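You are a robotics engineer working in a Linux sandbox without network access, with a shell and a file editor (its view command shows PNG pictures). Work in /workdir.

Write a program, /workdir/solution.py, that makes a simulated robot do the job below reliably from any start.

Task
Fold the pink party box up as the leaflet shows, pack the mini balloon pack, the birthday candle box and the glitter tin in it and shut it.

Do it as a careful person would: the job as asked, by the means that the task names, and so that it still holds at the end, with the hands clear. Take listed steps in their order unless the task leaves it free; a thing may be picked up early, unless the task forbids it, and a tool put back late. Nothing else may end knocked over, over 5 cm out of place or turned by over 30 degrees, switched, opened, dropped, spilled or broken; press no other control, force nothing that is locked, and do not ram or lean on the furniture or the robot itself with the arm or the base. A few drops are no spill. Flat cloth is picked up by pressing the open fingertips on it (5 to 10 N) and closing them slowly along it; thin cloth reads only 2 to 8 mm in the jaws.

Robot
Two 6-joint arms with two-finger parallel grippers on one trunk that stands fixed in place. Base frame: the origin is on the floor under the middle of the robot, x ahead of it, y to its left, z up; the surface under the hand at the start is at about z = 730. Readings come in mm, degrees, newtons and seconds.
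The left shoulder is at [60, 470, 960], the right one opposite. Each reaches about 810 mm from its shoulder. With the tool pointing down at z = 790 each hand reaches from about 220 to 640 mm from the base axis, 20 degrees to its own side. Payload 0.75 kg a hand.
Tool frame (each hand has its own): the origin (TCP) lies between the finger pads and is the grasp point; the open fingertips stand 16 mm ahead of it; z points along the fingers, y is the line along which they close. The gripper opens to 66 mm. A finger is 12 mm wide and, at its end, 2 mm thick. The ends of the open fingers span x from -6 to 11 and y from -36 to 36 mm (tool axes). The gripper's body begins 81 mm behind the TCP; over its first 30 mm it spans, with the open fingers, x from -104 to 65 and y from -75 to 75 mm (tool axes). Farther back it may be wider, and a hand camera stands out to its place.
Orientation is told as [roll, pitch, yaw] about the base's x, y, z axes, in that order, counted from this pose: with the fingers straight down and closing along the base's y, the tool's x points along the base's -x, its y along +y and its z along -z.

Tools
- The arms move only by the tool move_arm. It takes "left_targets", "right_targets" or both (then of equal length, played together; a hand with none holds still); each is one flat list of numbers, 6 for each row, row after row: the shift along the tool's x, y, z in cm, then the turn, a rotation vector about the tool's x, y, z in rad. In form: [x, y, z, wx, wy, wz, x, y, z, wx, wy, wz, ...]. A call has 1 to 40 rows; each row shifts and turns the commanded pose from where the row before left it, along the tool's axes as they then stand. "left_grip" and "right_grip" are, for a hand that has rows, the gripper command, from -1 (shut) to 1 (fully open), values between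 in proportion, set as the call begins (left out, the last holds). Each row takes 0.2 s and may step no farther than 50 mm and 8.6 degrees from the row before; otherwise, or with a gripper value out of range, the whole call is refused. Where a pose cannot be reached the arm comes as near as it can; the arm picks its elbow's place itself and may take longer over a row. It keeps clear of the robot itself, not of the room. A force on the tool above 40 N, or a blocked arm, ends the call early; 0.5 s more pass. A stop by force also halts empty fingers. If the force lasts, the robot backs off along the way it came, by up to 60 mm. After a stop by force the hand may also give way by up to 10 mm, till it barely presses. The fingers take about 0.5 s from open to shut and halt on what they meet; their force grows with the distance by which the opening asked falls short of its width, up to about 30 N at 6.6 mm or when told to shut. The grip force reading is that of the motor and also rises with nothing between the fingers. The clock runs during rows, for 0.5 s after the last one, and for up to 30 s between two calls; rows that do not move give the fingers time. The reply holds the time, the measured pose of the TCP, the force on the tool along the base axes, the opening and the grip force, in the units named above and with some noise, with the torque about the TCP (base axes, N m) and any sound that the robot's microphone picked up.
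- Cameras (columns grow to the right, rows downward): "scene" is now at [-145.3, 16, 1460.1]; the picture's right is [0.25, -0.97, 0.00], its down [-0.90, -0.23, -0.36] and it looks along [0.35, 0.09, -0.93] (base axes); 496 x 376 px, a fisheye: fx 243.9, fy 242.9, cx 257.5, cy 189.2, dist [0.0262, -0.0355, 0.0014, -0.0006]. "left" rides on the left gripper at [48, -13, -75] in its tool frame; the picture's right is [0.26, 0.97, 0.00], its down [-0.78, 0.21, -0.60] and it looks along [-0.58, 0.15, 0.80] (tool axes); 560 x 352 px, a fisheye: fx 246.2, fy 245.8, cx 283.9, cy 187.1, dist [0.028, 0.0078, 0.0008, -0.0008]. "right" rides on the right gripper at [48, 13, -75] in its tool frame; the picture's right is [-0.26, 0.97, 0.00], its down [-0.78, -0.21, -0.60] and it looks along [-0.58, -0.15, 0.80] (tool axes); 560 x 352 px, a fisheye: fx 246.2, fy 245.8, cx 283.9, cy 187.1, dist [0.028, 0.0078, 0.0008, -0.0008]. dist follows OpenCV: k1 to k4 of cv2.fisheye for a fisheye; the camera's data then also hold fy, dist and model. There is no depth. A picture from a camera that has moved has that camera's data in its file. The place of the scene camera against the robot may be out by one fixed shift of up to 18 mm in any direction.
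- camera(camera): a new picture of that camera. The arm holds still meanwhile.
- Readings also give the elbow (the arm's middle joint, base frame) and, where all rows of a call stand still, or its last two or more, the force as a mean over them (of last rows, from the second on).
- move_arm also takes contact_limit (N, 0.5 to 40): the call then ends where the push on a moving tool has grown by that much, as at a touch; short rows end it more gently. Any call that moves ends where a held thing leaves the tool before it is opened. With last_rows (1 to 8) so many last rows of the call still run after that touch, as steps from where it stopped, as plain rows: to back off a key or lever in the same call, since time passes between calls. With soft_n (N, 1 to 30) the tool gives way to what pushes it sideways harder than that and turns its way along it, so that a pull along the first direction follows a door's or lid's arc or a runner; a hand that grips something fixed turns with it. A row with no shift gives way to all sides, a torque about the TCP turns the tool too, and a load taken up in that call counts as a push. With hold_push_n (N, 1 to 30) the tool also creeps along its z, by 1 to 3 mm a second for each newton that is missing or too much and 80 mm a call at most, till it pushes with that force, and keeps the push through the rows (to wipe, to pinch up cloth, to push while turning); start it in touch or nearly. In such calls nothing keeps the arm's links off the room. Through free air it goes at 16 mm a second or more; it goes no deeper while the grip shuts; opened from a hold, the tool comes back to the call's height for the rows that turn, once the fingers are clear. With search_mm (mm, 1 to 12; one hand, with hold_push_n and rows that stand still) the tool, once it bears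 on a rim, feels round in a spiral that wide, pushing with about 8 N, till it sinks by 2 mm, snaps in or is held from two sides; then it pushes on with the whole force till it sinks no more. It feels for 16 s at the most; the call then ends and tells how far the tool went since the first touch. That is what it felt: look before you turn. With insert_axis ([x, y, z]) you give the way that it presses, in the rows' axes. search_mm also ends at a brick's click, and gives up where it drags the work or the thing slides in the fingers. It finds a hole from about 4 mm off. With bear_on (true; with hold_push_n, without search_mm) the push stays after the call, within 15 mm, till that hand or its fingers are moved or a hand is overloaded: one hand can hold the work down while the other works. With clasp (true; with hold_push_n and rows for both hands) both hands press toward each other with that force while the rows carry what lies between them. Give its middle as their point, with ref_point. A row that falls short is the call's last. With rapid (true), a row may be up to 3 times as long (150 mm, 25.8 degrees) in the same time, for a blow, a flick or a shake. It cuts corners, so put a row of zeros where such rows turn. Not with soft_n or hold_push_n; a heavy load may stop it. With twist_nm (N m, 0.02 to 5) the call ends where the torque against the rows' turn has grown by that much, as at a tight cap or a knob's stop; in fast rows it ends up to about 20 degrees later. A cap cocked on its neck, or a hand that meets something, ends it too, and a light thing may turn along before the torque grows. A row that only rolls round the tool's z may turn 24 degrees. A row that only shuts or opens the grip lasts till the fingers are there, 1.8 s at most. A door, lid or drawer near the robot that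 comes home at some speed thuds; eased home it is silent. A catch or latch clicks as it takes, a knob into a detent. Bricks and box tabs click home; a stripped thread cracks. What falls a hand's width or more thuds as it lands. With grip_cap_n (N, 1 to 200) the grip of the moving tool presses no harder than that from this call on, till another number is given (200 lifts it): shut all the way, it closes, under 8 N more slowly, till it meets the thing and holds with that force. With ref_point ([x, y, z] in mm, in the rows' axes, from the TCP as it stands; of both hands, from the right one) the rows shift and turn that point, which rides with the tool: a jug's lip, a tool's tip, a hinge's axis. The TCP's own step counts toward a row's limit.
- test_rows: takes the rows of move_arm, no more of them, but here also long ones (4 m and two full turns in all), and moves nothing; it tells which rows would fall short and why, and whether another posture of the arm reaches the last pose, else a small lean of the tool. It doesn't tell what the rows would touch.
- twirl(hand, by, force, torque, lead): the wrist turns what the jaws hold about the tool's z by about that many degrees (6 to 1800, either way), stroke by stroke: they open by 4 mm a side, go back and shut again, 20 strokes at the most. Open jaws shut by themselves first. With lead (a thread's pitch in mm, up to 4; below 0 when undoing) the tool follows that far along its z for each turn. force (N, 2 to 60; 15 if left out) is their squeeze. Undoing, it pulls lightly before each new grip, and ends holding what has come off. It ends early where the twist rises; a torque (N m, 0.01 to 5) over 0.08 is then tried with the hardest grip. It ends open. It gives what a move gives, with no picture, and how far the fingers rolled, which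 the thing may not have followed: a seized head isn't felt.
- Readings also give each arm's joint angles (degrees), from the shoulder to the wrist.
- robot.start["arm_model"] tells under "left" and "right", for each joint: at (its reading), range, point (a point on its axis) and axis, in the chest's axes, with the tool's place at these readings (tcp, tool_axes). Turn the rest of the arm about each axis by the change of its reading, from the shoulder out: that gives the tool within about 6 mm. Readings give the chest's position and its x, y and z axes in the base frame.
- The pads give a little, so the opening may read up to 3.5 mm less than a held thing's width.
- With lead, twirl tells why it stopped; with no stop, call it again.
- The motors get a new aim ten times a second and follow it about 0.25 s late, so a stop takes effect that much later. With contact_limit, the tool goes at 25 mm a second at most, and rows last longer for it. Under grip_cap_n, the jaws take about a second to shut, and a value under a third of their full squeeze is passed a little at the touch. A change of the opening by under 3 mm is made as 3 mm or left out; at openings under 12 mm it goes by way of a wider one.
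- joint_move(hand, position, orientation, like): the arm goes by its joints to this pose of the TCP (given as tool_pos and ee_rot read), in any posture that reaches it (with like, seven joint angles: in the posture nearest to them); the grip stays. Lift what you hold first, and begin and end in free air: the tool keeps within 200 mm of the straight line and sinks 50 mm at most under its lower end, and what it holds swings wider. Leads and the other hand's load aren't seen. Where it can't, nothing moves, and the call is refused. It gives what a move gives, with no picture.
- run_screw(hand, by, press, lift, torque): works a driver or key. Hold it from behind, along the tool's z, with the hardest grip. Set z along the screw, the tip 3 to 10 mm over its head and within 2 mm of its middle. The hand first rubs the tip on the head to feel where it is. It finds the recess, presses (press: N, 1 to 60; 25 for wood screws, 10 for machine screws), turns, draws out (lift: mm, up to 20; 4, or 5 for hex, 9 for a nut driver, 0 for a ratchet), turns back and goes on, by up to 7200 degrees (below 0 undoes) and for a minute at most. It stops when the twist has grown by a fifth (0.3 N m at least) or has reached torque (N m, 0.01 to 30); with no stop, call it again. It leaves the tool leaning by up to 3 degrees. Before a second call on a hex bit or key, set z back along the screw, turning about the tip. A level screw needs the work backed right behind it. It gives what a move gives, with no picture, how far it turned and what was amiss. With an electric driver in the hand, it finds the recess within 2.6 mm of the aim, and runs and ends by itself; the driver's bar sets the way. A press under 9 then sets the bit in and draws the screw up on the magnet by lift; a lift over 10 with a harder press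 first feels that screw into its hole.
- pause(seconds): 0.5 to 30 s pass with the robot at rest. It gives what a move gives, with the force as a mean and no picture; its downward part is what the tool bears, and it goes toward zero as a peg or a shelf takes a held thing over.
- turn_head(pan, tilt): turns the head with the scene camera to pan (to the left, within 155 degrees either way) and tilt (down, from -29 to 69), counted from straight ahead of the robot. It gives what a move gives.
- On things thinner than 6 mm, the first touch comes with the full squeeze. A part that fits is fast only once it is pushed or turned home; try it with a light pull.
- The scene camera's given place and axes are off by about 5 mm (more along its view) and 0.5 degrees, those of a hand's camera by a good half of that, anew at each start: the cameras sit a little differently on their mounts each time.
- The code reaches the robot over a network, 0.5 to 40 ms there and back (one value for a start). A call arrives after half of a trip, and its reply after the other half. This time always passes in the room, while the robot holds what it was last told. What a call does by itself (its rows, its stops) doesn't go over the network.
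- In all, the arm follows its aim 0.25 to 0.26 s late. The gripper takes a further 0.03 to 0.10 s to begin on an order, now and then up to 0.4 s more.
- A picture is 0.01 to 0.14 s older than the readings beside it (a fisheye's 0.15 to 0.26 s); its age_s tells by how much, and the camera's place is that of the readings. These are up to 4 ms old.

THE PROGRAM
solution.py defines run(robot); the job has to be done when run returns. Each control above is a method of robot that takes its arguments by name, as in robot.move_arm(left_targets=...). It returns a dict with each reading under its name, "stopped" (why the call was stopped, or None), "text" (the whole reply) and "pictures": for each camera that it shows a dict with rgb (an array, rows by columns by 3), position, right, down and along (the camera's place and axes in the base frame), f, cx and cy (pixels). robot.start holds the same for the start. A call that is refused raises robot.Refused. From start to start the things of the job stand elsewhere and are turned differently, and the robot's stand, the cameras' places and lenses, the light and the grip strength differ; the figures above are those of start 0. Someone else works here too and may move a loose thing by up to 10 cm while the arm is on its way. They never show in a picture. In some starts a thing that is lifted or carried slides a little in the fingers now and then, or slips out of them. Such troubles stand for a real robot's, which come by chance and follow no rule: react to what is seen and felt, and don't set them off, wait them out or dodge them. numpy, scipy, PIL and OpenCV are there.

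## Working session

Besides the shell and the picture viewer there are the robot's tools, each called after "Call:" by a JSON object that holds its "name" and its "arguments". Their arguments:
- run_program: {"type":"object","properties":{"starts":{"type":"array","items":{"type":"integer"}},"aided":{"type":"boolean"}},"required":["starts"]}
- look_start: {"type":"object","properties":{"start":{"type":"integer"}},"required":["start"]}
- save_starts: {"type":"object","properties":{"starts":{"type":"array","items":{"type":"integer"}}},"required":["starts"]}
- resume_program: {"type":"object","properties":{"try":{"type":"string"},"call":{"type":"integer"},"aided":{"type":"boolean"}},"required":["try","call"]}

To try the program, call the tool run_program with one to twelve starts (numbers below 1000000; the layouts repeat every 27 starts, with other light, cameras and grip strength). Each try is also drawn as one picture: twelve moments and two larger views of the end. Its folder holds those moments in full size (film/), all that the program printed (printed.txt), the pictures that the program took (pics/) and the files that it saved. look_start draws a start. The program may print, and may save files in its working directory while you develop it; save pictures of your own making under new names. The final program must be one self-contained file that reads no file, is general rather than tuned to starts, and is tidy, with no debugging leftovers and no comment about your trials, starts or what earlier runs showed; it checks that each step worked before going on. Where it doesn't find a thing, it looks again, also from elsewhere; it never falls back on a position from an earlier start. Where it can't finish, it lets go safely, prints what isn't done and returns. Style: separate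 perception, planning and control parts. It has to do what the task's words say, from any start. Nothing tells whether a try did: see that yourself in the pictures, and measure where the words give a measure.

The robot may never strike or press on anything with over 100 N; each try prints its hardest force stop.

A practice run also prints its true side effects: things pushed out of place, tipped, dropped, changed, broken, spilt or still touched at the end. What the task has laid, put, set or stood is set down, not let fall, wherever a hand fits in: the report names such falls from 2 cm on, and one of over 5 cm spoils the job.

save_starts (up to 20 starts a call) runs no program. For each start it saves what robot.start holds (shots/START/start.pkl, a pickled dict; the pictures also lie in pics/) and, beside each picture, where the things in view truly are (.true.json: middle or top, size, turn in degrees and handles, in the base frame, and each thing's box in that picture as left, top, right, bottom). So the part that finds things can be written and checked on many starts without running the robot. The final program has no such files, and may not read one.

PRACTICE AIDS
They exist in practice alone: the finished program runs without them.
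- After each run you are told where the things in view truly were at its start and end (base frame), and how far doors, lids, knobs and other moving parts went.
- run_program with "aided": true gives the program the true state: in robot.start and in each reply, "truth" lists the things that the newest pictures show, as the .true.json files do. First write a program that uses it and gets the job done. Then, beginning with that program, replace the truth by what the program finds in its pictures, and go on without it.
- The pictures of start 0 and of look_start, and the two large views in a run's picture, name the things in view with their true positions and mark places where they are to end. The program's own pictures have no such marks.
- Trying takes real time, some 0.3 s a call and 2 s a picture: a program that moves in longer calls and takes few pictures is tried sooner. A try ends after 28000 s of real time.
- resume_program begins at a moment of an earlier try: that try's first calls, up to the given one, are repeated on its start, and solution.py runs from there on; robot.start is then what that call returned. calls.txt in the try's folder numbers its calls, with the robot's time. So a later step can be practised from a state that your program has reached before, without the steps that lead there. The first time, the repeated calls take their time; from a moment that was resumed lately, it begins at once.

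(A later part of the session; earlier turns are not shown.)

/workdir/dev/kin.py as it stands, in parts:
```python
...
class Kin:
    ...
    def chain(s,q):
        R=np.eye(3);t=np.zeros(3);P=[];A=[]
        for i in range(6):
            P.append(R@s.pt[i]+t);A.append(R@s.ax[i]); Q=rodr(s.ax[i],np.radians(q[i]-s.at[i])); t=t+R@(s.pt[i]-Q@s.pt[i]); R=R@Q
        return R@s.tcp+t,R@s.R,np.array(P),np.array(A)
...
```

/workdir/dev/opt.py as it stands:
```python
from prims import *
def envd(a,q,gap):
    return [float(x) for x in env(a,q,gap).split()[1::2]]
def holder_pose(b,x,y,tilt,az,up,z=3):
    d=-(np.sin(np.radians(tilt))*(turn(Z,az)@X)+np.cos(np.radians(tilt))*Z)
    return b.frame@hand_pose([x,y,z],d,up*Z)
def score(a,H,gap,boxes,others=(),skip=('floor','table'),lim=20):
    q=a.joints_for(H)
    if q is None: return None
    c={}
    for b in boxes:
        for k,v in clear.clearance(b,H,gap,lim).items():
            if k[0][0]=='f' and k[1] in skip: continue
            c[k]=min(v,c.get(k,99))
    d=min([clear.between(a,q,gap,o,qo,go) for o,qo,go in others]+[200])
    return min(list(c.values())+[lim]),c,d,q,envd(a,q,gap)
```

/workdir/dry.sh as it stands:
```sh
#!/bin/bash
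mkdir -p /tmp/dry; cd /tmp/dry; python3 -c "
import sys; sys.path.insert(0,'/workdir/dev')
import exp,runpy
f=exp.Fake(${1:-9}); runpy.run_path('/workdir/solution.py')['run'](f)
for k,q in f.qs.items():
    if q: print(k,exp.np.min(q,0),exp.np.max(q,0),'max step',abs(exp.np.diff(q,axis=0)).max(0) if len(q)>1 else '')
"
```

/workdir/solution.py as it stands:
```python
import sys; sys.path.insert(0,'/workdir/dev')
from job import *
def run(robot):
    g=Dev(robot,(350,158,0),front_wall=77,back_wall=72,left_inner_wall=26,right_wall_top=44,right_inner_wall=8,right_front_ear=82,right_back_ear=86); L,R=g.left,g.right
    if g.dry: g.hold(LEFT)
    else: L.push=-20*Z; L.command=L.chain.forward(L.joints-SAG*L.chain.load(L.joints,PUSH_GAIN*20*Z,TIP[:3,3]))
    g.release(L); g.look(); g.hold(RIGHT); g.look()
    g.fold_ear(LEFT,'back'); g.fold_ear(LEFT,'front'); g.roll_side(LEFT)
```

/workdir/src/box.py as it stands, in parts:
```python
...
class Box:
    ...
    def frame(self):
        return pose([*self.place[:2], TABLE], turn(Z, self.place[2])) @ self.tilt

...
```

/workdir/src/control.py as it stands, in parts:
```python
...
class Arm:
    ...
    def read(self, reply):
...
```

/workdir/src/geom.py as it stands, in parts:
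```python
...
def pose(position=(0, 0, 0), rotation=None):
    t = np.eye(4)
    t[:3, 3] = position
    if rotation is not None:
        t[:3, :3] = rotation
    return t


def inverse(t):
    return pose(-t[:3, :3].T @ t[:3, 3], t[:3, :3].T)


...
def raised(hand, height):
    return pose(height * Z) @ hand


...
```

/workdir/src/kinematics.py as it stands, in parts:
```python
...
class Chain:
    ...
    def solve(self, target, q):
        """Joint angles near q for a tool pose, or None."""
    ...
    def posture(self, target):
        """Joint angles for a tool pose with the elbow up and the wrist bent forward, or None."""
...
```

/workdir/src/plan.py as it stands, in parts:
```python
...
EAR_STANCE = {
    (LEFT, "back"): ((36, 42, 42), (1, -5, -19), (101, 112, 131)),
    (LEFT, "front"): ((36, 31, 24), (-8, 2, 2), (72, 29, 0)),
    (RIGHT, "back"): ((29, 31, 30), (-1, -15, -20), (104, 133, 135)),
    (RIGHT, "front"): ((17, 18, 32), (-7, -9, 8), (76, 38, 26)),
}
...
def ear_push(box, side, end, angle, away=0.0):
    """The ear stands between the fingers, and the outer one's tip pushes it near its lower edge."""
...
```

```bash
cd /workdir; cat src/control.py src/plan.py
```

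```text
from room import *

# ---------------------------------------------------------------------------
# Control. A hand's pose is that of the point between the ends of its fingers.
# ---------------------------------------------------------------------------

TIP = pose([2.5, 0, 16])
OPENING = 66.0
SAG = np.array([0.15, 0.152, 0.135, 0.85, 0.85, 0.85])
DEAD_BAND = np.array([0.27, 0.0, 0.48, 0.18, 0.16, 0.38])
DEAD_BAND_BY_LOAD = np.array([0.0, 0.093, 0.0, 0.0, 0.0, 0.0])
PUSH_GAIN = 1.3
ROW_TIME = 0.2
JOINT_STEP = 10.0


def camera_mount(side):
    m = 1 if side == "left" else -1
    axes = np.array([[0.2560 * m, 0.9667, 0], [-0.7757, 0.2054 * m, -0.5968], [-0.5769, 0.1528 * m, 0.8024]])
    return pose([48, -13 * m, -75], Rotation.from_matrix(axes.T).as_matrix())


class Arm:
    """One arm: its calibration, its state and the rows that drive it."""

    def __init__(self, start, side):
        self.side = side
        self.chain = Chain(start, side)
        self.mount = camera_mount(side)
        self.errors = np.zeros(15)
        self.joints = self.chain.home.copy()
        self.read(start)
        self.resync()

    def hand_at(self, q, errors=None):
        """True hand pose for joint readings. Errors: joint zeros, shoulder shift, camera shift and turn."""
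        e = self.errors if errors is None else errors
        return pose(e[6:9]) @ self.chain.forward(q + e[:6]) @ TIP

    def camera_at(self, q, errors=None):
        e = self.errors if errors is None else errors
        mount = pose(e[9:12], from_rotvec(e[12:15])) @ pose(rotation=self.mount[:3, :3])
        return self.hand_at(q, e) @ inverse(TIP) @ pose(self.mount[:3, 3]) @ mount

    def joints_for(self, hand, seed=None):
        """Joint readings for a hand pose, next to the seed if one is given; None if out of reach."""
        tool = pose(-self.errors[6:9]) @ hand @ inverse(TIP)
        q = self.chain.posture(tool) if seed is None else self.chain.solve(tool, seed + self.errors[:6])
        if q is None or not self.chain.within(q - self.errors[:6]):
            return None
        return q - self.errors[:6]

    @property
    def hand(self):
        return self.hand_at(self.joints)

    @property
    def goal(self):
        return self.hand_at(self.aim)

    def read(self, reply):
        s = self.side
        self.reading = pose(reply[s + "_tool_pos"], from_rpy(reply[s + "_ee_rot"]))
        rough = np.array(reply[s + "_joint angles"], float)[JOINTS]
        fine = self.chain.solve(self.reading, rough)
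        self.joints = rough if fine is None or np.abs(fine - rough).max() > 1 else fine
        self.gap = reply[s + "_finger_gap"]
        self.force = np.array(reply.get(s + "_mean force", reply[s + "_contact_force"]), float)

    def resync(self):
        """The robot has set its command so that the arm stays; how exactly is not known."""
        self.command = self.chain.forward(self.joints - SAG * self.chain.load(self.joints))
        self.command_known = False
        self.aim = self.joints.copy()
        self.lead = np.zeros(6)
        self.trim = np.zeros(6)
        self.push, self.push_point = np.zeros(3), np.zeros(3)

    def drive(self, q):
        """The row that takes the joints to q, given their sag and their friction."""
        self.lead = np.clip(self.lead + (q - self.aim) / 0.15, -1, 1)
        self.aim = q
        weight, load = self.chain.load(q), self.chain.load(q, -PUSH_GAIN * self.push, apply(TIP, self.push_point))
        if self.push.any():
            self.lead[1] = np.sign(weight - load)[1]
        band = DEAD_BAND + DEAD_BAND_BY_LOAD * np.abs(weight)
        return self.row_to(self.chain.forward(q + self.trim - SAG * load + band * self.lead))

    def row_to(self, command):
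        step = inverse(self.command) @ command
        self.command = command
        return [*(step[:3, 3] / 10), *np.radians(to_rotvec(step[:3, :3]))]


class Body:
    """Both arms, moved by hand poses in the base frame."""

    def __init__(self, robot):
        self.robot = robot
        self.left, self.right = Arm(robot.start, "left"), Arm(robot.start, "right")
        self.heard = ""
        self.box = None

    def take(self, reply):
        self.left.read(reply)
        self.right.read(reply)
        self.heard += reply.get("text", "")
        return reply

    def wake(self, arm):
        """Makes the commanded pose known; the hand has to be in free air."""
        q = arm.joints
        command = arm.chain.forward(q - SAG * arm.chain.load(q))
        self.take(self.robot.joint_move(hand=arm.side, position=command[:3, 3].tolist(),
                                        orientation=to_rpy(command[:3, :3]).tolist()))
        arm.resync()
        arm.command, arm.command_known, arm.aim = command, True, q

    def play(self, arm, path, gap=None, still=0, **options):
        """Runs through joint positions, a row each. Returns why it stopped early, or None."""
        path = list(path) + [path[-1]] * still
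        if gap is not None:
            options[arm.side + "_grip"] = float(np.clip(2 * gap / OPENING - 1, -1, 1))
        for first in range(0, len(path), 40):
            rows = [float(v) for q in path[first:first + 40] for v in arm.drive(q)]
            reply = self.take(self.robot.move_arm(**{arm.side + "_targets": rows}, **options))
            if reply["stopped"] or "out of reach" in reply["text"]:
                arm.resync()
                return reply["stopped"] or "out of reach"
        return None

    @staticmethod
    def line(arm, *poses, speed=110, spin=30):
        """Joint positions along straight lines through the poses."""
        path, here = [arm.aim], arm.goal
        for target in poses:
            distance, angle = gap_between(here, target)
            rows = max(1, int(np.ceil(max(distance / speed, angle / spin) / ROW_TIME)))
            while True:
                part = [path[-1]]
                for row in range(1, rows + 1):
                    part.append(arm.joints_for(blend(here, target, row / rows), part[-1]))
                    if part[-1] is None:
                        raise Trouble(f"the {arm.side} arm does not reach {np.round(target[:3, 3])}")
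                if np.abs(np.diff(part, axis=0)).max() < JOINT_STEP or rows > 60:
                    break
                rows += 1 + rows // 2
            path += part[1:]
            here = target
        return path[1:]

    def move(self, arm, poses, speed=110, spin=30, **options):
        return self.play(arm, self.line(arm, *poses, speed=speed, spin=spin), **options)

    def swing(self, arm, target, gap=None, **options):
        """To a pose by the joints, round what stands in the way."""
        if not arm.command_known:
            self.wake(arm)
        end = arm.joints_for(target)
        if end is None:
            raise Trouble(f"the {arm.side} arm does not reach {np.round(target[:3, 3])}")
        other = self.right if arm is self.left else self.left
        path = [arm.aim]
        for stop in free_way(arm, other, self.box, end, max(arm.gap, gap or 0)):
            probe = [arm.chain.forward(q) for q in np.linspace(path[-1], stop, 11)]
            distance, angle = 10 * np.max([gap_between(a, b) for a, b in zip(probe, probe[1:])], axis=0)
            rows = int(np.ceil(max(distance / 35, angle / 6.8, np.abs(stop - path[-1]).max() / 8, 1)))
            path += list(np.linspace(path[-1], stop, rows + 1)[1:])
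        arm.trim[:] = 0
        return self.play(arm, path[1:], gap=gap, **options)

    def grip(self, arm, gap, still=2, **options):
        return self.play(arm, [arm.aim], gap=gap, still=still, **options)

    def glide(self, arm, target, away=9 * Z, **options):
        """Comes to a pose exactly: no joint turns back on the last stretch, and the error on the way is taken up."""
        end = arm.joints_for(target, arm.aim)
        near = None if end is None else arm.joints_for(pose(away) @ target, end)
        if near is None:
            raise Trouble(f"the {arm.side} arm does not reach {np.round(target[:3, 3])}")
        step = np.where(near < end, -1, 1) * np.maximum(np.abs(near - end), 0.4)
        stopped = self.play(arm, self.line(arm, arm.hand_at(end + 2.5 * step)) + [end + 1.7 * step, end + step], **options)
        if stopped:
            return stopped
        arm.trim += np.clip(arm.aim - arm.joints, -1, 1)
        return self.play(arm, [end + step / 2, end], **options)

    def press(self, arm, contact, force, point=(0, 0, 0)):
        """Comes down on a surface and bears on it. Returns how much higher the surface was than thought."""
        self.glide(arm, contact)
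        arm.push, arm.push_point = -force * Z, np.array(point, float)
        self.play(arm, [arm.aim])
        height = (apply(arm.hand, point) - apply(contact, point))[2]
        if abs(height) > 0.7:
            self.move(arm, [raised(contact, height)])
        return height

    def let_up(self, arm, poses, **options):
        """Stops pushing and moves on."""
        arm.push = np.zeros(3)
        return self.move(arm, poses, **options)
from room import *

# ---------------------------------------------------------------------------
# Planning: hand poses for the moves that fold the box
# ---------------------------------------------------------------------------


def hand_pose(point, pointing, camera):
    """The fingers point along `pointing`; the small camera is on the side of `camera`."""
    z = unit(pointing)
    y = unit(np.cross(z, camera))
    return pose(point, np.column_stack([np.cross(y, z), y, z]))


def slant(side, outward, ahead=0.0):
    """Downward; the wrist stands out to one side of the box and towards its lid by these angles."""
    return -unit([np.tan(np.radians(ahead)), side * np.tan(np.radians(outward)), 1])


def pitched(x, angle, height=0.0):
    """The blank raised, with its lid end turned up about the line across it at x."""
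    return pose(height * Z) @ hinge([x, 0, 0], Y, -angle)


def lever_stance(box, name, along, camera):
    """One fingertip inside a flap's crease, the other beyond its edge: the hand's pose, the first one's inset, the span."""
    panel = PANELS[name]
    angle = np.radians(box.angles[name])
    reach, height = panel.length * np.cos(angle), panel.length * np.sin(angle)
    inset = max(min(9, 0.55 * (65.3 - reach)), min(16, 60 - reach))
    pivot = panel.crease - panel.out * inset + panel.axis * along + CARD / 2 * Z
    hand = box.frame @ pose(pivot, turn(panel.axis, -2.65)) @ hand_pose(panel.out * 65.3 / 2, -Z, camera)
    return hand, inset, inset + reach - 0.09 * height


def wall_grip(box, angle):
    """The front wall pinched from its edge, as it stands at that angle."""
    return box.folded({"front wall": angle}).frames()["front wall"] @ hand_pose([-72.5, 30, CARD / 2], X, Y)


def flap_grip(box, y):
    """The right side flap pinched from its end."""
    return box.frame @ hand_pose([-5, -y, CARD / 2], Y, -X)


def back_grip(box):
    """The back wall pinched from its left upper corner."""
    return box.frames()["back wall"] @ hand_pose([96.5, 71, CARD / 2], turn(Z, -41) @ -Y, X)


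def hold_down(box, side):
    """Both fingertips on a flat outer wall."""
    return box.frame @ hand_pose([0, side * 118, CARD + 1], slant(side, 22), side * Y)


# The hand's slant (outward, ahead) and its turn about itself at the start, the middle and the end of an ear's way.
EAR_STANCE = {
    (LEFT, "back"): ((36, 42, 42), (1, -5, -19), (101, 112, 131)),
    (LEFT, "front"): ((36, 31, 24), (-8, 2, 2), (72, 29, 0)),
    (RIGHT, "back"): ((29, 31, 30), (-1, -15, -20), (104, 133, 135)),
    (RIGHT, "front"): ((17, 18, 32), (-7, -9, 8), (76, 38, 26)),
}
EAR_GAP = {"back": 36.0, "front": 26.0}


def ear_push(box, side, end, angle, away=0.0):
    """The ear stands between the fingers, and the outer one's tip pushes it near its lower edge."""
    name, sign = f"{SIDE_NAME[side]} {end} ear", 1 if end == "back" else -1
    outward, ahead, spin = (np.interp(angle, [0, 72, 144], knots) for knots in EAR_STANCE[side, end])
    wall = np.interp(angle, [0, 100], [box.angles[end + " wall"], 90])
    axes, ear = box.frame[:3, :3], box.folded({name: angle, end + " wall": wall}).frames()[name]
    reach = np.interp(angle, [0, 80, 144], [37, 31, 38])
    tip = hand_pose(apply(ear, [sign * 65.5, side * (80 + reach), 0]),
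                    axes @ slant(side, outward, ahead), axes @ turn(Z, side * spin) @ X)
    finger = np.array([1, sign * side, 1])
    depth = apply(inverse(ear) @ tip, FINGER[FINGER[:, 2] == 0] * finger)[:, 2].max()
    return pose(-(depth + away) * ear[:3, 2]) @ tip @ pose([0, -finger[1] * EAR_GAP[end] / 2, 0])


def rolled(box, side, outer, fold):
    """The box with a side wall raised by `outer` and folded over at its top by `fold`."""
    name = SIDE_NAME[side]
    top = np.interp(fold, [0, 90, 180], [0, 20, 90])
    return box.folded({name + " outer wall": outer, name + " wall top": top, name + " inner wall": fold - top})


def roll_push(box, side, outer, fold, gap, outward=0.0, away=0.0):
    """Open jaws; the finger that is nearer to the box pushes the inner wall, first by its edge, then on its face."""
    inner = rolled(box, side, outer, fold).frames()[SIDE_NAME[side] + " inner wall"]
    pointing = box.frame[:3, :3] @ slant(side, outward)
    hand = hand_pose((0, 0, 0), pointing, box.frame[:3, 0])
    across = hand[:3, 1] * np.sign(hand[:3, 1] @ box.frame[:3, 1] * side)
    if outer + fold < 113 - outward:
        tip = apply(inner, [-14, side * 199, 0]) + 12 * pointing + (5.5 + away) * across
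    else:
        tip = apply(inner, [-14, side * 186, -1])
    return pose(tip + across * gap / 2) @ hand
```

```bash
cd /workdir; cat src/steps.py dev/job.py
```

```text
from control import *
from plan import *

# ---------------------------------------------------------------------------
# The job, step by step
# ---------------------------------------------------------------------------

WORKPLACE = np.array([350.0, 158.0, 0.0])
SETTING_TIME = 8.0


class Job(Body):

    def note(self, label, arm, *names):
        pass

    def wait(self, seconds):
        self.take(self.robot.pause(seconds=seconds))

    def arm_at(self, side):
        return self.left if side == LEFT else self.right

    def let_go(self, arm, gap=44, distance=70):
        here = arm.goal
        self.let_up(arm, [here, here, backed(here, distance)], gap=gap, grip_cap_n=200)

    def park(self, arm):
        where = [330, 330, 1010] if arm is self.left else [330, -150, 1000]
        self.swing(arm, hand_pose(where, -Z, -X))

    def lever(self, name, along, camera, top):
        """Raises a flap: the jaws squeeze between its edge and the card inside its crease, and the hand rolls."""
        arm, panel, axes = self.left, PANELS[name], self.box.frame[:3, :3]
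        start = np.radians(self.box.angles[name])
        stance, inset, span = lever_stance(self.box, name, along, camera)
        inner = -np.sign(stance[:3, 1] @ axes @ panel.out)
        self.swing(arm, raised(stance, 45 + panel.length * np.sin(start)), gap=OPENING, grip_cap_n=200)
        self.press(arm, stance, 20)
        arm.aim, arm.trim[:], arm.push_point = arm.joints.copy(), 0, np.array([1.2, inner * 32, 0])
        self.move(arm, [pose(axes @ panel.out * ((65.3 - span) / 2 + 1)) @ arm.goal], gap=0, grip_cap_n=13, still=6)
        hand, tip = arm.hand, np.array([1.2, inner * arm.gap / 2, 0])
        arm.aim, arm.trim[:], arm.push_point = arm.joints.copy(), 0, tip

        def at(roll):
            shift = inner * inset * (np.cos(start) - np.cos(start + np.radians(1.1 * roll))) / 2
            return hinge(apply(hand, tip), axes @ panel.axis, roll) @ hand @ pose([0, shift, 0])
        if start < 0.15:
            self.move(arm, [at(1.1)], still=1)
        self.move(arm, [at(r) for r in np.linspace(0, top, 11)[1:]], spin=40, still=2, grip_cap_n=10)
        self.move(arm, [at(top - r) for r in (6, 12, 18)], spin=40)
        self.let_up(arm, [raised(arm.goal, h) for h in (6, 14, 60)], gap=OPENING, grip_cap_n=200)
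        self.look({name: 0.6 * (np.degrees(start) + 1.1 * top) - 8})
        self.note("lever", arm, name)

    def raise_front_wall(self):
        """Pinches the wall and folds it far over, so that it springs back to about upright. Keeps hold of it."""
        arm = self.left
        grip = wall_grip(self.box, 85)
        self.swing(arm, raised(grip, 70), gap=60)
        self.move(arm, [raised(grip, -1)])
        self.move(arm, [grip], gap=0, grip_cap_n=200, still=3)
        self.move(arm, [wall_grip(self.box, a) for a in np.linspace(85, 141, 8)[1:]], spin=25)
        self.wait(SETTING_TIME)
        self.move(arm, [wall_grip(self.box, a) for a in np.linspace(141, 85, 8)[1:]], spin=25)
        self.box = self.box.folded({"front wall": 82})
        self.note("front", arm, "front wall")

    def hand_over(self):
        """The left hand lifts the front of the blank and the right one takes it by its right flap."""
        left, right, start, angles = self.left, self.right, self.box.place, self.box.angles

        def lifted(f):
            place = start + (np.array([340, 150, 0]) - start) * np.clip(1.4 * f - 0.4, 0, 1)
            return Box(*place, angles, pitched(255, -30 * min(1, 1.5 * f)))
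        self.move(left, [wall_grip(lifted(f), 85) for f in np.linspace(0, 1, 9)[1:]], speed=70, spin=20)
        self.box = lifted(1)
        grip = flap_grip(self.box, 132)
        self.swing(right, backed(grip, 110), gap=56)
        self.move(right, [grip])
        self.grip(right, 0, still=3)
        self.note("flap", right, "right outer wall")
        self.let_go(left, 40, 60)

    def take_back_wall(self):
        """The right hand holds the blank out and the left one takes it by its back wall."""
        left, right = self.left, self.right
        box = Box(330, 60, 22, self.box.angles, pitched(-5, 22, 190))
        grip, hold = back_grip(box), flap_grip(box, 132)
        self.swing(left, raised(backed(grip, 130), 30), gap=56)
        self.move(right, [hinge(hold[:3, 3], box.frame[:3, 0], 4.5) @ hold], spin=25)
        self.box = box
        self.move(left, [backed(grip, 90), grip])
        self.grip(left, 0, still=3)
        self.note("back", left, "back wall")

    def crease_right_flap(self):
        """Before it lets go, the right hand bends the end of its flap up."""
        right, box = self.right, self.box
        grip = flap_grip(box, 157)
        self.grip(right, 20)
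        self.move(right, [grip])
        self.grip(right, 0, still=3)
        bent = [hinge(apply(grip, 13 * Z), -box.frame[:3, 0], a) @ grip for a in np.linspace(0, 115, 13)]
        self.move(right, bent[1:], spin=35, speed=150)
        self.move(right, bent[-2:5:-1], spin=35)
        self.let_go(right, 40)
        self.box = box.folded({"right wall top": 4, "right inner wall": 48})
        self.park(right)

    def raise_back_wall(self):
        """Sets the blank down by its back wall and folds that far over."""
        arm, landing, folding = self.left, np.array([335.0, 170, 18]), np.array([362.0, 205, 6])

        def at(angle, place, height=1.0):
            return raised(back_grip(Box(*place, {"back wall": angle})), height)
        self.move(arm, [at(36, landing - [18, 0, 0], 62)], speed=90)
        self.move(arm, [at(38, landing - [5, 0, 0], 30), at(44, landing, 3)], speed=50)
        self.move(arm, [at(a, landing + (folding - landing) * min(1, (a - 44) / 60))
                        for a in np.linspace(44, 138, 16)[1:]], spin=25)
        self.wait(SETTING_TIME)
        self.move(arm, [at(a, folding) for a in np.linspace(138, 86, 8)[1:]], spin=25)
        self.move(arm, [at(84, WORKPLACE)], speed=70)
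        self.let_go(arm, 40)
        self.box = Box(*WORKPLACE, self.box.angles)
        self.look({"back wall": 78})
        self.note("back", arm, "back wall", "front wall")

    def hold(self, side):
        """That side's hand holds the blank down on the table."""
        arm, stance = self.arm_at(side), hold_down(self.box, side)
        self.swing(arm, backed(stance, 90), gap=60)
        height = self.press(arm, stance, 20)
        self.note("hold %.1f" % height, arm)

    def fold_ear(self, side, end):
        arm, name = self.arm_at(side), f"{SIDE_NAME[side]} {end} ear"
        start = ear_push(self.box, side, end, 0, away=EAR_GAP[end] / 2 - 3)
        self.swing(arm, pose(side * 42 * self.box.frame[:3, 1] + 26 * Z) @ start, gap=EAR_GAP[end])
        self.move(arm, [start])
        self.note("by", arm, name)
        for part in np.linspace(0, 143, 16)[1:].reshape(5, 3):
            self.move(arm, [ear_push(self.box, side, end, a) for a in part], speed=60)
            self.note("ear", arm, name, end + " wall")
        self.wait(SETTING_TIME)
        path = [ear_push(self.box, side, end, a, away=1) for a in np.linspace(143, 72, 6)[1:]]
        self.move(arm, path + [raised(path[-1], 60)], speed=80)
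        self.look({name: 84})
        self.note("off", arm, name, end + " wall")

    def release(self, arm):
        self.let_up(arm, [backed(arm.hand, 12), backed(arm.hand, 90)])

    def roll_side(self, side):
        """Pushes the flap up and over the ears, then squeezes it till its tab locks. Keeps hold of the wall."""
        arm, name, box = self.arm_at(side), SIDE_NAME[side], self.box
        names = name + " outer wall", name + " wall top", name + " inner wall"
        bend = box.angles[name + " wall top"] + box.angles[name + " inner wall"]
        lean = 0 if side == LEFT else 18
        start = roll_push(box, side, 0, bend, 58, away=12)
        self.swing(arm, raised(start, 60), gap=58)
        self.move(arm, [start])
        self.note("by", arm, *names)
        states = [(0, f) for f in np.arange(bend, 72, 11)] + [(5 + 81 * t, 75 + 40 * t) for t in np.linspace(0, 1, 13)]
        path = [roll_push(box, side, outer, fold, 58, lean * outer / 86) for outer, fold in states]
        for first in range(0, len(path), 3):
            self.move(arm, path[first:first + 3], speed=60)
            self.note("sweep %d %d" % states[first:first + 3][-1], arm, *names)
        for outer, fold, gap in ((88, 126, 46), (90, 138, 38), (90, 150, 29), (90, 162, 21), (90, 173, 13), (90, 180, 9)):
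            self.move(arm, [roll_push(box, side, outer, fold, gap, lean * max(0, 162 - fold) / 47)], gap=gap if gap > 9 else 0)
            self.note("squeeze %d" % fold, arm, *names, "back wall", "front wall")
        self.grip(arm, 0, still=3)
        self.note("shut", arm, *names, "back wall", "front wall", name + " back ear", name + " front ear")
"""Job with start-9 calibration and the true state"""
import sys; sys.path[:0]=['/workdir/dev','/workdir/src']
from rig import *
from steps import *
from opt import envd
class Dev(Job):
    def __init__(s,robot,place=None,**ang):
        s.dry=isinstance(robot,Fake); s.T={}; super().__init__(Logged(robot)); s.true=None; s.worst={}
        for a in(s.left,s.right): a.errors=np.array(CAL[a.side],float)
        s.truth(robot.start if s.dry else s.robot.camera(camera='scene')); s.box=s.true
        if s.dry and place: s.box=s.true=Box(*place,{k.replace('_',' '):v for k,v in ang.items()})
        elif ang: s.box=s.true=s.true.folded({k.replace('_',' '):v for k,v in ang.items() if k.replace('_',' ') not in s.T})
    def truth(s,o):
        if 'truth' not in o or (s.dry and s.true): return
        t=o['truth']; t=t['things'] if isinstance(t,dict) else t
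        s.T={x['name'].replace('pink party ','').replace('box ',''):x for x in t}
        ang=dict(s.true.angles) if s.true else {}; ang.update({n:x['now'] for n,x in s.T.items() if n in PANELS})
        p=s.T['box']['centre'][:2]+[s.T['box']['yaw']+90] if 'box' in s.T else s.true.place
        N=[n for n in s.T if n in PANELS and 'ear' not in n and 'wing' not in n]
        def res(x):
            F=Box(*x,ang).frames(); return np.concatenate([(apply(F[n],PANELS[n].crease)-s.T[n]['pivot'])[:2] for n in N]+[(x-p)*[1,1,.5]])
        s.true=Box(*least_squares(res,np.array(p,float)).x,ang)
    def take(s,o):
        super().take(o); s.truth(o); t=o.get('text','')
        if o.get('stopped'): print('STOP',o['stopped'][:110])
        for w in('click','thud','crack','out of reach'):
            if w in t: print('HEARD',t[max(0,t.find(w)-40):t.find(w)+100].replace('\n',' '))
        return o
    def shot(s,cam):
        o=s.robot.camera(camera=cam); s.truth(o); A={a.side:a for a in(s.left,s.right)}
        s.robot.note('shot',cam=cam,hands={n:a.hand for n,a in A.items()},cams={n:a.camera_at(a.joints) for n,a in A.items()},gaps={n:a.gap for n,a in A.items()},joints={n:a.joints for n,a in A.items()},box=(s.true.place,s.true.angles))
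    def look(s,expected={}):
        s.box=s.box.folded(expected)
        if s.dry: return
        s.shot('scene'); s.box=Box(*s.true.place,{**s.box.angles,**{n:x['now'] for n,x in s.T.items() if n in PANELS}})
    def press(s,a,c,f,point=(0,0,0)):
        if not s.dry: return super().press(a,c,f,point)
        s.move(a,[c]); return 0
    def glide(s,a,t,away=9*Z,**k):
        return s.move(a,[t],**k) if s.dry else super().glide(a,t,away,**k)
    def play(s,a,path,gap=None,**k):
        if s.dry:
            o=s.right if a is s.left else s.left; g=a.gap if gap is None else gap
            for q in list(path)[::2]:
                e=envd(a,q,g); W=clear.cloud(a,q,g)
                for n,v in zip(('stand','plat','board','arms','q5','lim'),e+[clear.between(a,q,g,o,o.aim,o.gap),abs(q[4]),min((q-a.chain.limits[:,0]).min(),(a.chain.limits[:,1]-q).min())]):
                    s.worst[n]=min(v,s.worst.get(n,999))
        return super().play(a,path,gap=gap,**k)
    def swing(s,a,t,**k):
        import control,time
        if not s.dry: return super().swing(a,t,**k)
        P=[]; old=s.play; s.play=lambda a,path,**kk:(P.extend(path),old(a,path,**kk))[1]; t0=time.time(); r=super().swing(a,t,**k); del s.play
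        T=cKDTree(box_points(s.box)); s.worst['swing']=min(s.worst.get('swing',99),min(T.query(arm_points(a,q,a.gap))[0].min() for q in P)); return r
    def note(s,lab,a,*names):
        if s.dry:
            print(lab,a.side[0],' '.join('%s %.0f'%kv for kv in s.worst.items() if kv[1]<30)); s.worst={}; return
        s.shot('scene'); T=dict(s.T)
        for c in(a.side,'left' if a.side=='right' else 'right'):
            if any(n not in T for n in names): s.shot(c); T.update(s.T)
        s.T=T
        B=s.true.frame; h=inverse(B)@a.hand; f=lambda v,p=0:'['+' '.join('%.*f'%(p,x) for x in v)+']'
        print(lab,f(h[:3,3]),'e',f(B[:3,:3].T@(a.hand-a.goal)[:3,3]),'g%.1f'%a.gap,'F',f(B[:3,:3].T@a.force),' '.join('%s=%.0f%s'%(short(n),s.true.angles[n],'' if n in s.T else '?') for n in names),f(s.true.place),'t%s'%s.T.get('box',{}).get('tilt'))
```

```bash
cd /workdir; cat dev/t19.py dev/t21.py; sed -n 1,200p dev/exp.py | cut -c1-220 | head -110
```

```text
import sys; sys.path.insert(0,'/workdir/dev')
from opt import *
import itertools
g=Rig(Fake(9)); L,R=g.left,g.right
def path(a,poses,q=None):
    q=a.joints_for(poses[0],q)
    if q is None: return None
    Q=[q]
    for p in poses[1:]:
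        q=a.joints_for(p,q)
        if q is None: return None
        Q.append(q)
    return np.array(Q)
def margin(a,Q): return min((Q-a.chain.limits[:,0]).min(),(a.chain.limits[:,1]-Q).min())
if __name__=='__main__':
  res=[]
  for cx,cy,yaw,pitch,h in itertools.product((320,350,380),(40,70,100),(0,12,25),(15,25,35,45),(110,140,180)):
    b=Box(cx,cy,yaw,{'front wall':81},pitched(-5,pitch,h)); H=flap_grip(b,up=-1,y=157); c=apply(H,[0,0,15]); ax=b.frame[:3,:3]@PANELS['right inner wall'].axis
    P=[hinge(c,ax,t)@H for t in np.linspace(0,110,23)]; Q=path(R,P)
    if Q is None: continue
    G=back_grip(b); QL=path(L,[backed(G,k) for k in(100,50,0)])
    if QL is None: continue
    e=np.min([envd(L,q,50) for q in QL[::2]]+[envd(R,q,2) for q in Q[::11]],0)
    res.append((min(abs(Q[:,4]).min(),abs(QL[:,4]).min(),2*margin(R,Q),2*margin(L,QL),e.min()).round(),cx,cy,yaw,pitch,h,e,Q.min(0).round(),Q.max(0).round(),QL[-1].round()))
  res.sort(key=lambda r:-r[0]); print(len(res))
  for r in res[:14]: print(*r)
from t19 import *
from room import *
from scipy.optimize import differential_evolution
A={'front wall':80,'back wall':80,'right wall top':20,'right inner wall':32,'left inner wall':27}
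def ori(b,m,o,a,spin): return hand_pose((0,0,0),b.frame[:3,:3]@slant(m,o,a),b.frame[:3,:3]@turn(Z,m*spin)@X)
F0=lofted([(0,-3.5,6,0,2),(-20,-11,11,1.7,10),(-60,-26,22,5,24)],4)
def cloudbox(b,skip): return np.vstack([apply(f,PANELS[n].grid) for n,f in b.frames().items() if n not in skip])
def setup(place,m,end,first,gap):
    b=Box(*place,A); s=SIDE_NAME[m]
    if not first: b=b.folded({s+(' back ear' if end=='front' else ' front ear'):85})
    ps=np.linspace(0,144,9); n=f'{s} {end} ear'; HP=hand_points(gap); HP=HP[HP[:,2]<-14]
    return b,ps,cKDTree(cloudbox(b,(n,))),cKDTree(cloudbox(b,())),[b.folded({n:p}).frames()[n] for p in ps],gap,HP
def touch(E,H,m,sg,k,gap,s):
    t=np.array([sg*65.5,m*(80+s),0]); M=E[:3,:3].T@H[:3,:3]; p=(F0*[1,k,1])@M.T+t; r=sg*p[:,0]; y=m*p[:,1]
    on=(r>54.5)&(r<104.5)&(y<127.7)&(y>80)&((r-89.5)*1.85<127.7-y); i=np.argmax(np.where(on,p[:,2],-99))
    o=(F0[::3]*[1,-k,1]-[0,k*gap,0])@M.T+t-p[i,2]*Z
    d=np.sqrt(np.maximum(m*o[:,1]-127.7,0)**2+np.maximum(sg*o[:,0]-100,0)**2+(o[:,2]-1.5)**2).min()-1.5
    return pose(apply(E,t-p[i,2]*Z))@H@pose([0,-k*gap/2,0]),r[i]-51.5,p[i,2],d
def ev(x,a,m,end,S,v=False):
    b,ps,T,T0,E,gap,HP=S; sg=1 if end=='back' else -1
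    o=[np.interp(ps,[0,72,144],x[3*i:3*i+3]) for i in range(3)]; o[2]=np.interp(ps,[0,72,144],[x[6],x[6]+x[7],x[6]+x[7]+x[8]])
    k=np.sign(ori(b,m,*np.array(o)[:,0])[:3,1]@b.frame[:3,0]*sg)
    C=[touch(e,ori(b,m,*kk),m,sg,k,gap,s) for e,kk,s in zip(E,zip(*o),np.interp(ps,[0,80,144],[37,31,38]))]; P=[c[0] for c in C]
    s0=pose(-E[0][:3,2]*(gap/2-2))@P[0]; out=b.frame[:3,1]*m; ent=[pose(out*k+Z*k*.6)@s0 for k in(40,20,0)]
    Q=path(a,ent+P)
    if Q is None: return 100
    W=np.vstack([apply(h,HP) for h in P]); W0=np.vstack([apply(h,HP) for h in ent])
    c=min(T.query(W,distance_upper_bound=30)[0].min()-2,T.query(W0,distance_upper_bound=30)[0].min()-2,25)
    W=np.vstack([W,W0]); h=W[:,2]-730
    e=min(np.hypot(np.maximum(490+.3*h-W[:,0],0),np.maximum(350-W[:,1],0)).min(),np.hypot(np.maximum(W[:,0]-177,0),np.maximum(W[:,2]-837,0)).min()-8,np.hypot(np.maximum(W[:,1]-8,0),np.maximum(W[:,2]-756,0)).min()+5)
    s=[c,e,(abs(Q[:,4]).min()-12),margin(a,Q),(Q[:,2].min()-38),min(k[3] for k in C)+6,20-3*max(k[2] for k in C[:5]),(52-max(k[1] for k in C[-4:]))/2]
    if v: print('  ',np.round(o)[:,::4].astype(int).tolist(),np.round(s),'r',np.round([k[1] for k in C]),'d',np.round([k[2] for k in C]),Q.min(0).round(),Q.max(0).round())
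    return -min(min(s),15)-.15*np.minimum(s,22).mean()+.012*abs(np.diff(o)).sum()
if __name__=='__main__':
  m=int(sys.argv[1]); a=L if m==1 else R
  for place in eval(sys.argv[2]):
    for end,first,gap in eval(sys.argv[3]):
        S=setup(place,m,end,first,gap); r=differential_evolution(ev,[(15,45)]*3+([(-8,15),(-25,10),(-30,0)] if end=='back' else [(-15,8),(-15,15),(-5,20)])+[(70,110),(-45,45),(-45,45)],args=(a,m,end,S),popsize=8,maxiter=60,seed=1,polish=False)
        print(m,place,end,first,gap,round(r.fun,1)); ev(r.x,a,m,end,S,True)
"""development helpers: calibrated rig for start 9"""
import sys; sys.path[:0]=['/workdir/dev','/workdir/src']
from base import Logged, readlog
from control import *
np.set_printoptions(suppress=True,linewidth=200,precision=1)
CAL={'left':[.38,.06,.22,-.58,1.5,3.23,7.33,.96,1.16,-2.33,1.37,3.64,.24,-.03,-.03],'right':[-.3,-.38,.25,.75,-.84,2.5,-4.68,-1.68,.61,-.48,1.21,-1.64,-.3,0,0]}
class Rig:
    def __init__(s,robot):
        s.robot=robot=Logged(robot); s.arms={}
        for side in('left','right'):
            a=s.arms[side]=Arm(robot.start,side); a.errors=np.array(CAL[side],float)
        s.L,s.R=s.arms['left'],s.arms['right']; s.T={}; s.take(robot.start)
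    def sync(s,a):
        p=a.reading[:3,3]+[0,0,3]; r=to_rpy(a.reading[:3,:3]); o=s.robot.joint_move(hand=a.side,position=p.tolist(),orientation=r.tolist()); s.take(o); a.resync(); a.command=pose(p,from_rpy(r))
    def take(s,o):
        if 'left_tool_pos' in o:
            for a in s.arms.values(): a.read(o)
        if 'truth' in o:
            t=o['truth']; t=t['things'] if isinstance(t,dict) else t
            s.T={x['name'].replace('pink party ','').replace('box ',''):x for x in t}
    def move(s,paths,grip={},speed=100,spin=35,still=0,**k):
        """paths: arm -> list of poses"""
        Q={}
        n=max(len(p) for p in paths.values()); cur={a:a.goal for a in paths}; q={a:a.aim for a in paths}
        for a in paths: Q[a]=[]
        for i in range(n):
            m=1
            for a,p in paths.items():
                d,an=gap_between(cur[a],p[min(i,len(p)-1)]); m=max(m,int(np.ceil(max(d/speed,an/spin)/ROW_TIME)))
            for a,p in paths.items():
                t=p[min(i,len(p)-1)]
                for j in range(1,m+1):
                    q[a]=a.joints_for(blend(cur[a],t,j/m),q[a])
                    if q[a] is None: raise Trouble('reach %s %d %s'%(a.side,i,t))
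                    Q[a].append(q[a])
                cur[a]=t
        for a in Q: Q[a]+=[Q[a][-1]]*still
        N=len(next(iter(Q.values())))
        for i in range(0,N,40):
            args=dict(k)
            for a in Q:
                args[a.side+'_targets']=[float(x) for qq in Q[a][i:i+40] for x in a.drive(qq)]
                if a in grip: args[a.side+'_grip']=float(np.clip(grip[a]/33-1,-1,1))
            o=s.robot.move_arm(**args); s.take(o)
            if o['stopped']:
                print('STOP',o['stopped'][:150])
                for a in Q: a.resync()
                return o
        return o
    def go(s,a,*poses,grip=None,**k): return s.move({a:list(poses)},{} if grip is None else {a:grip},**k)
    def shot(s,cam):
        o=s.robot.camera(camera=cam); s.take(o)
        s.robot.note('shot',cam=cam,hands={n:a.hand for n,a in s.arms.items()},cams={n:a.camera_at(a.joints) for n,a in s.arms.items()},gaps={n:a.gap for n,a in s.arms.items()})
        return o['pictures'][cam]
def down(p,yaw=0,tilt=0,toward=0):
    """hand pose: fingers down, turned by yaw, then leaned so that the fingers point toward that heading"""
    return pose(p,turn(turn(Z,toward+90)@X,-tilt)@turn(Z,yaw)@FINGERS_DOWN)
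def jump(g,a,hand,like=None):
    t=pose(-a.errors[6:9])@hand@inverse(TIP); q=a.chain.solve(t,(a.aim if like is None else np.array(like,float)))-a.errors[:6]; c=a.chain.forward(q-SAG*a.chain.load(q))
    o=g.robot.joint_move(hand=a.side,position=c[:3,3].tolist(),orientation=to_rpy(c[:3,:3]).tolist(),like=np.insert(q,2,0).tolist()); g.take(o); a.resync(); a.command=c; a.aim=q
    return q
class Fake:
    """kinematic stand-in for dry runs"""
    Refused=Exception
    def __init__(s,n=9):
        import pickle,json
        s.start=pickle.load(open('/workdir/shots/%d/start.pkl'%n,'rb')); s.o=dict(s.start,text=''); s.C={k:Chain(s.start,k) for k in('left','right')}
        T={t['name']:t for c in('scene','left','right') for t in json.load(open('/workdir/shots/%d/pics/000_%s.true.json'%(n,c)))['things']}; s.start['truth']=s.o['truth']=list(T.values())
        s.q={k:c.home.copy() for k,c in s.C.items()}; s.cmd={k:c.forward(c.home) for k,c in s.C.items()}; s.qs={k:[] for k in s.C}
    def upd(s,k):
        q=s.C[k].solve(s.cmd[k],s.q[k]); s.q[k]=s.q[k] if q is None else q; q=s.q[k]+SAG*s.C[k].load(s.q[k]); t=s.C[k].forward(q); s.qs[k].append(q)
        s.o[k+'_tool_pos']=t[:3,3].tolist(); s.o[k+'_ee_rot']=to_rpy(t[:3,:3]).tolist(); s.o[k+'_joint angles']=np.insert(q,2,0).tolist()
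    def move_arm(s,**a):
        for k in s.C:
            for r in np.reshape(a.get(k+'_targets',[]),(-1,6)):
                assert np.linalg.norm(r[:3])<=5*(3 if a.get('rapid') else 1) and np.degrees(np.linalg.norm(r[3:]))<=8.6*(3 if a.get('rapid') else 1),r
                s.cmd[k]=s.cmd[k]@pose(r[:3]*10,from_rotvec(np.degrees(r[3:]))); s.upd(k)
            if k+'_grip' in a: s.o[k+'_finger_gap']=(a[k+'_grip']+1)*33
        return dict(s.o)
    def joint_move(s,hand,position,orientation,like=None):
        s.cmd[hand]=pose(position,from_rpy(orientation))
        if like: s.q[hand]=np.array(like)[JOINTS]
        s.upd(hand); return dict(s.o)
    def camera(s,camera): return dict(s.o)
    def pause(s,seconds): return dict(s.o)
    def turn_head(s,**k): return dict(s.o)
def shots(run):
    out=[]
    for n,tag,name,k,o in readlog(run):
        if name=='camera': pic=o['pictures'][k['camera']]; last=o; num=n
        if name=='note:shot':
            c=dict(pic)
            if k['cam'] in k['cams']:
                t=k['cams'][k['cam']]; c['position']=t[:3,3]; c['right'],c['down'],c['along']=t[:3,:3].T
            c.update(k,truth=last.get('truth'),num=num,tag=tag); out.append(c)
    return out
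def boxframe(g):
    t=g.T['box']; return pose(t['centre'][:2]+[730],turn(Z,t['yaw']+90))
def show(g,B,a,lab,*names):
    h=inverse(B)@a.hand; t=g.T.get('box',{})
    print(lab,'tip',h[:3,3],'gap',a.gap,'F',B[:3,:3].T@a.force,'|',' '.join('%s=%s'%(n,g.T[n]['now'] if n in g.T else '?') for n in names),'|',t.get('centre'),t.get('yaw'),t.get('tilt'))
```

View /workdir/start0/pics/000_scene.png

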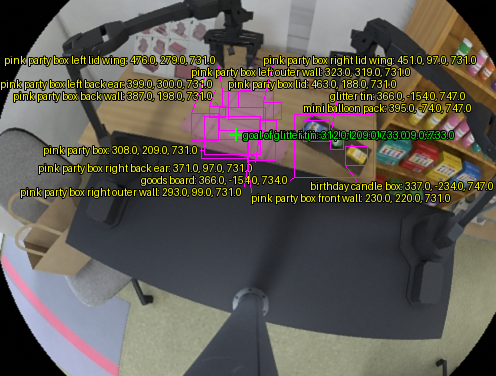

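```bash
cd /workdir; python3 - <<'E'
import re
s=open('src/plan.py').read()
s=s.replace('(LEFT, "front"): ((36, 31, 24), (-8, 2, 2), (72, 29, 0)),','(LEFT, "front"): ((36, 32, 27), (-6, 2, 3), (80, 48, 28)),')
open('src/plan.py','w').write(s)
s=open('src/steps.py').read()
s=s.replace("((88, 126, 46), (90, 138, 38), (90, 150, 29), (90, 162, 21), (90, 173, 13), (90, 180, 9))","((88, 126, 46), (90, 138, 40), (90, 150, 33), (90, 162, 25), (90, 173, 17), (90, 180, 9))")
open('src/steps.py','w').write(s)
E
./dry.sh 9
```

```text
hold 0.0 l q5 24
hold 0.0 r board 17 q5 25 lim 18
by l swing 27
ear l 
ear l 
ear l 
ear l 
ear l 
off l Traceback (most recent call last):
  File "<string>", line 4, in <module>
    f=exp.Fake(9); runpy.run_path('/workdir/solution.py')['run'](f)
                   ~~~~~~~~~~~~~~~~~~~~~~~~~~~~~~~~~~~~~~~~~~~~~^^^
  File "/workdir/solution.py", line 8, in run
    g.fold_ear(LEFT,'back'); g.fold_ear(LEFT,'front'); g.roll_side(LEFT)
                             ~~~~~~~~~~^^^^^^^^^^^^^^
  File "/workdir/src/steps.py", line 138, in fold_ear
    self.swing(arm, pose(side * 42 * self.box.frame[:3, 1] + 26 * Z) @ start, gap=EAR_GAP[end])
    ~~~~~~~~~~^^^^^^^^^^^^^^^^^^^^^^^^^^^^^^^^^^^^^^^^^^^^^^^^^^^^^^^^^^^^^^^^^^^^^^^^^^^^^^^^^
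  File "/workdir/dev/job.py", line 52, in swing
    P=[]; old=s.play; s.play=lambda a,path,**kk:(P.extend(path),old(a,path,**kk))[1]; t0=time.time(); r=super().swing(a,t,**k); del s.play
                                                                                                        ~~~~~~~~~~~~~^^^^^^^^^
  File "/workdir/src/control.py", line 161, in swing
    raise Trouble(f"the {arm.side} arm does not reach {np.round(target[:3, 3])}")
geom.Trouble: the left arm does not reach [296. 315. 771.]
```

```bash
cd /workdir/dev; cat > t22.py <<'E'
from t19 import *
import plan
from plan import *
A={'front wall':77,'back wall':72,'left inner wall':26,'left back ear':84}
for st in [((36,32,27),(-6,2,3),(80,48,28)),((34,37,44),(1,6,9),(88,98,104)),((36,31,24),(-8,2,2),(72,29,0)),((34,34,34),(-3,3,6),(76,70,70))]:
  plan.EAR_STANCE[LEFT,'front']=st
  for pl in((350,158,0),(345,150,4),(355,165,-4)):
    b=Box(*pl,A); s=ear_push(b,LEFT,'front',0,away=10); P=[pose(42*b.frame[:3,1]+26*Z)@s,s]+[ear_push(b,LEFT,'front',a) for a in np.linspace(0,143,12)]
    P+=[ear_push(b,LEFT,'front',a) for a in(110,72)]; P.append(raised(P[-1],60))
    q=L.chain.posture(pose(-L.errors[6:9])@P[0]@inverse(TIP)); Q=[q]
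    for p in P[1:]: Q.append(L.chain.solve(pose(-L.errors[6:9])@p@inverse(TIP),Q[-1]))
    Q=np.array(Q); print(st[2],pl,Q[0].round(),Q[2].round(),Q[7].round(),Q[-4].round(),Q[-1].round())
E
python3 t22.py
```

```text
(80, 48, 28) (350, 158, 0) [   9.   15.  150.   86.   35. -176.] [  19.   22.  146.  100.   32. -182.] [  22.   24.  133.   73.   32. -178.] [  33.   25.  127.   60.   28. -176.] [  23.   13.  132.   56.   37. -160.]
(80, 48, 28) (345, 150, 4) [ 14.  13. 154.  99.  32. 179.] [ 24.  21. 149. 113.  31. 173.] [ 26.  23. 136.  81.  29. 180.] [ 35.  24. 128.  65.  25. 186.] [ 26.  11. 135.  60.  33. 202.]
(80, 48, 28) (355, 165, -4) [   5.   17.  145.   75.   37. -172.] [  15.   23.  142.   88.   34. -177.] [  20.   25.  130.   65.   35. -176.] [  30.   26.  125.   55.   31. -178.] [  20.   14.  129.   52.   41. -162.]
(88, 98, 104) (350, 158, 0) [   9.   16.  145.   70.   36. -148.] [  18.   23.  141.   82.   33. -152.] [  17.   28.  131.   72.   39. -128.] [  21.   33.  127.   81.   44. -121.] [  17.   17.  131.   60.   44. -110.]
(88, 98, 104) (345, 150, 4) [  13.   14.  150.   81.   33. -152.] [  22.   22.  144.   94.   31. -156.] [  20.   26.  135.   81.   36. -130.] [  23.   32.  130.   89.   42. -124.] [  20.   15.  135.   66.   40. -110.]
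(88, 98, 104) (355, 165, -4) [   6.   18.  141.   62.   39. -146.] [  15.   24.  137.   72.   35. -148.] [  15.   29.  127.   64.   42. -125.] [  19.   34.  124.   73.   46. -118.] [  15.   19.  127.   55.   47. -111.]
(72, 29, 0) (350, 158, 0) [  9.  14. 152.  90.  34. 170.] [ 20.  22. 147. 106.  32. 164.] [ 24.  23. 134.  72.  31. 166.] [ 35.  24. 127.  54.  26. 166.] [ 24.  12. 132.  54.  37. 185.]
(72, 29, 0) (345, 150, 4) [ 15.  13. 156. 104.  32. 164.] [ 25.  21. 150. 119.  31. 158.] [ 27.  22. 137.  81.  27. 164.] [ 38.  23. 129.  57.  23. 169.] [ 28.  10. 135.  58.  32. 187.]
(72, 29, 0) (355, 165, -4) [  5.  16. 147.  79.  36. 174.] [ 15.  23. 144.  93.  33. 169.] [ 21.  24. 131.  65.  34. 168.] [ 33.  25. 126.  51.  29. 163.] [ 22.  14. 129.  50.  40. 182.]
(76, 70, 70) (350, 158, 0) [  10.   14.  148.   78.   34. -170.] [  19.   22.  144.   91.   31. -176.] [  20.   25.  133.   73.   34. -159.] [  27.   28.  126.   70.   35. -148.] [  21.   14.  132.   58.   39. -140.]
(76, 70, 70) (345, 150, 4) [  15.   13.  153.   90.   31. -175.] [  24.   21.  147.  104.   29. -180.] [  23.   24.  136.   82.   31. -161.] [  30.   27.  129.   77.   32. -149.] [  24.   12.  135.   63.   35. -139.]
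(76, 70, 70) (355, 165, -4) [   7.   16.  144.   68.   37. -167.] [  16.   23.  140.   80.   33. -171.] [  18.   26.  129.   65.   37. -157.] [  25.   29.  124.   64.   38. -147.] [  18.   16.  128.   54.   43. -142.]
```

```bash
cd /workdir; sed -i 's/(LEFT, "front"): ((36, 32, 27), (-6, 2, 3), (80, 48, 28)),/(LEFT, "front"): ((34, 37, 44), (1, 6, 9), (88, 98, 104)),/' src/plan.py; ./dry.sh 9 | uniq
```

```text
hold 0.0 l q5 24
hold 0.0 r board 17 q5 25 lim 18
by l swing 27
ear l 
off l 
by l lim 17 swing 23
ear l lim 21
ear l 
off l 
by l q5 24 lim 7 swing 26
sweep 0 48 l q5 24 lim 9
sweep 5 75 l q5 30 lim 13
sweep 25 85 l lim 18
sweep 45 95 l lim 24
sweep 65 105 l lim 29
sweep 86 115 l 
squeeze 126 l 
squeeze 138 l 
squeeze 150 l 
squeeze 162 l 
squeeze 173 l 
squeeze 180 l 
shut l 
left [   4.8    4.7   87.1    0.1   23.7 -168.5] [ 42.5  33.7 145.7 125.   80.6  37.9] max step [3.9 6.9 3.6 7.7 4.4 8.5]
right [ 51.3  13.8  70.5   0.   40.7 -50.3] [56.3 53.1 80.3 18.5 94.3 51. ] max step [0.5 2.9 2.3 1.3 3.2 6.7]
```

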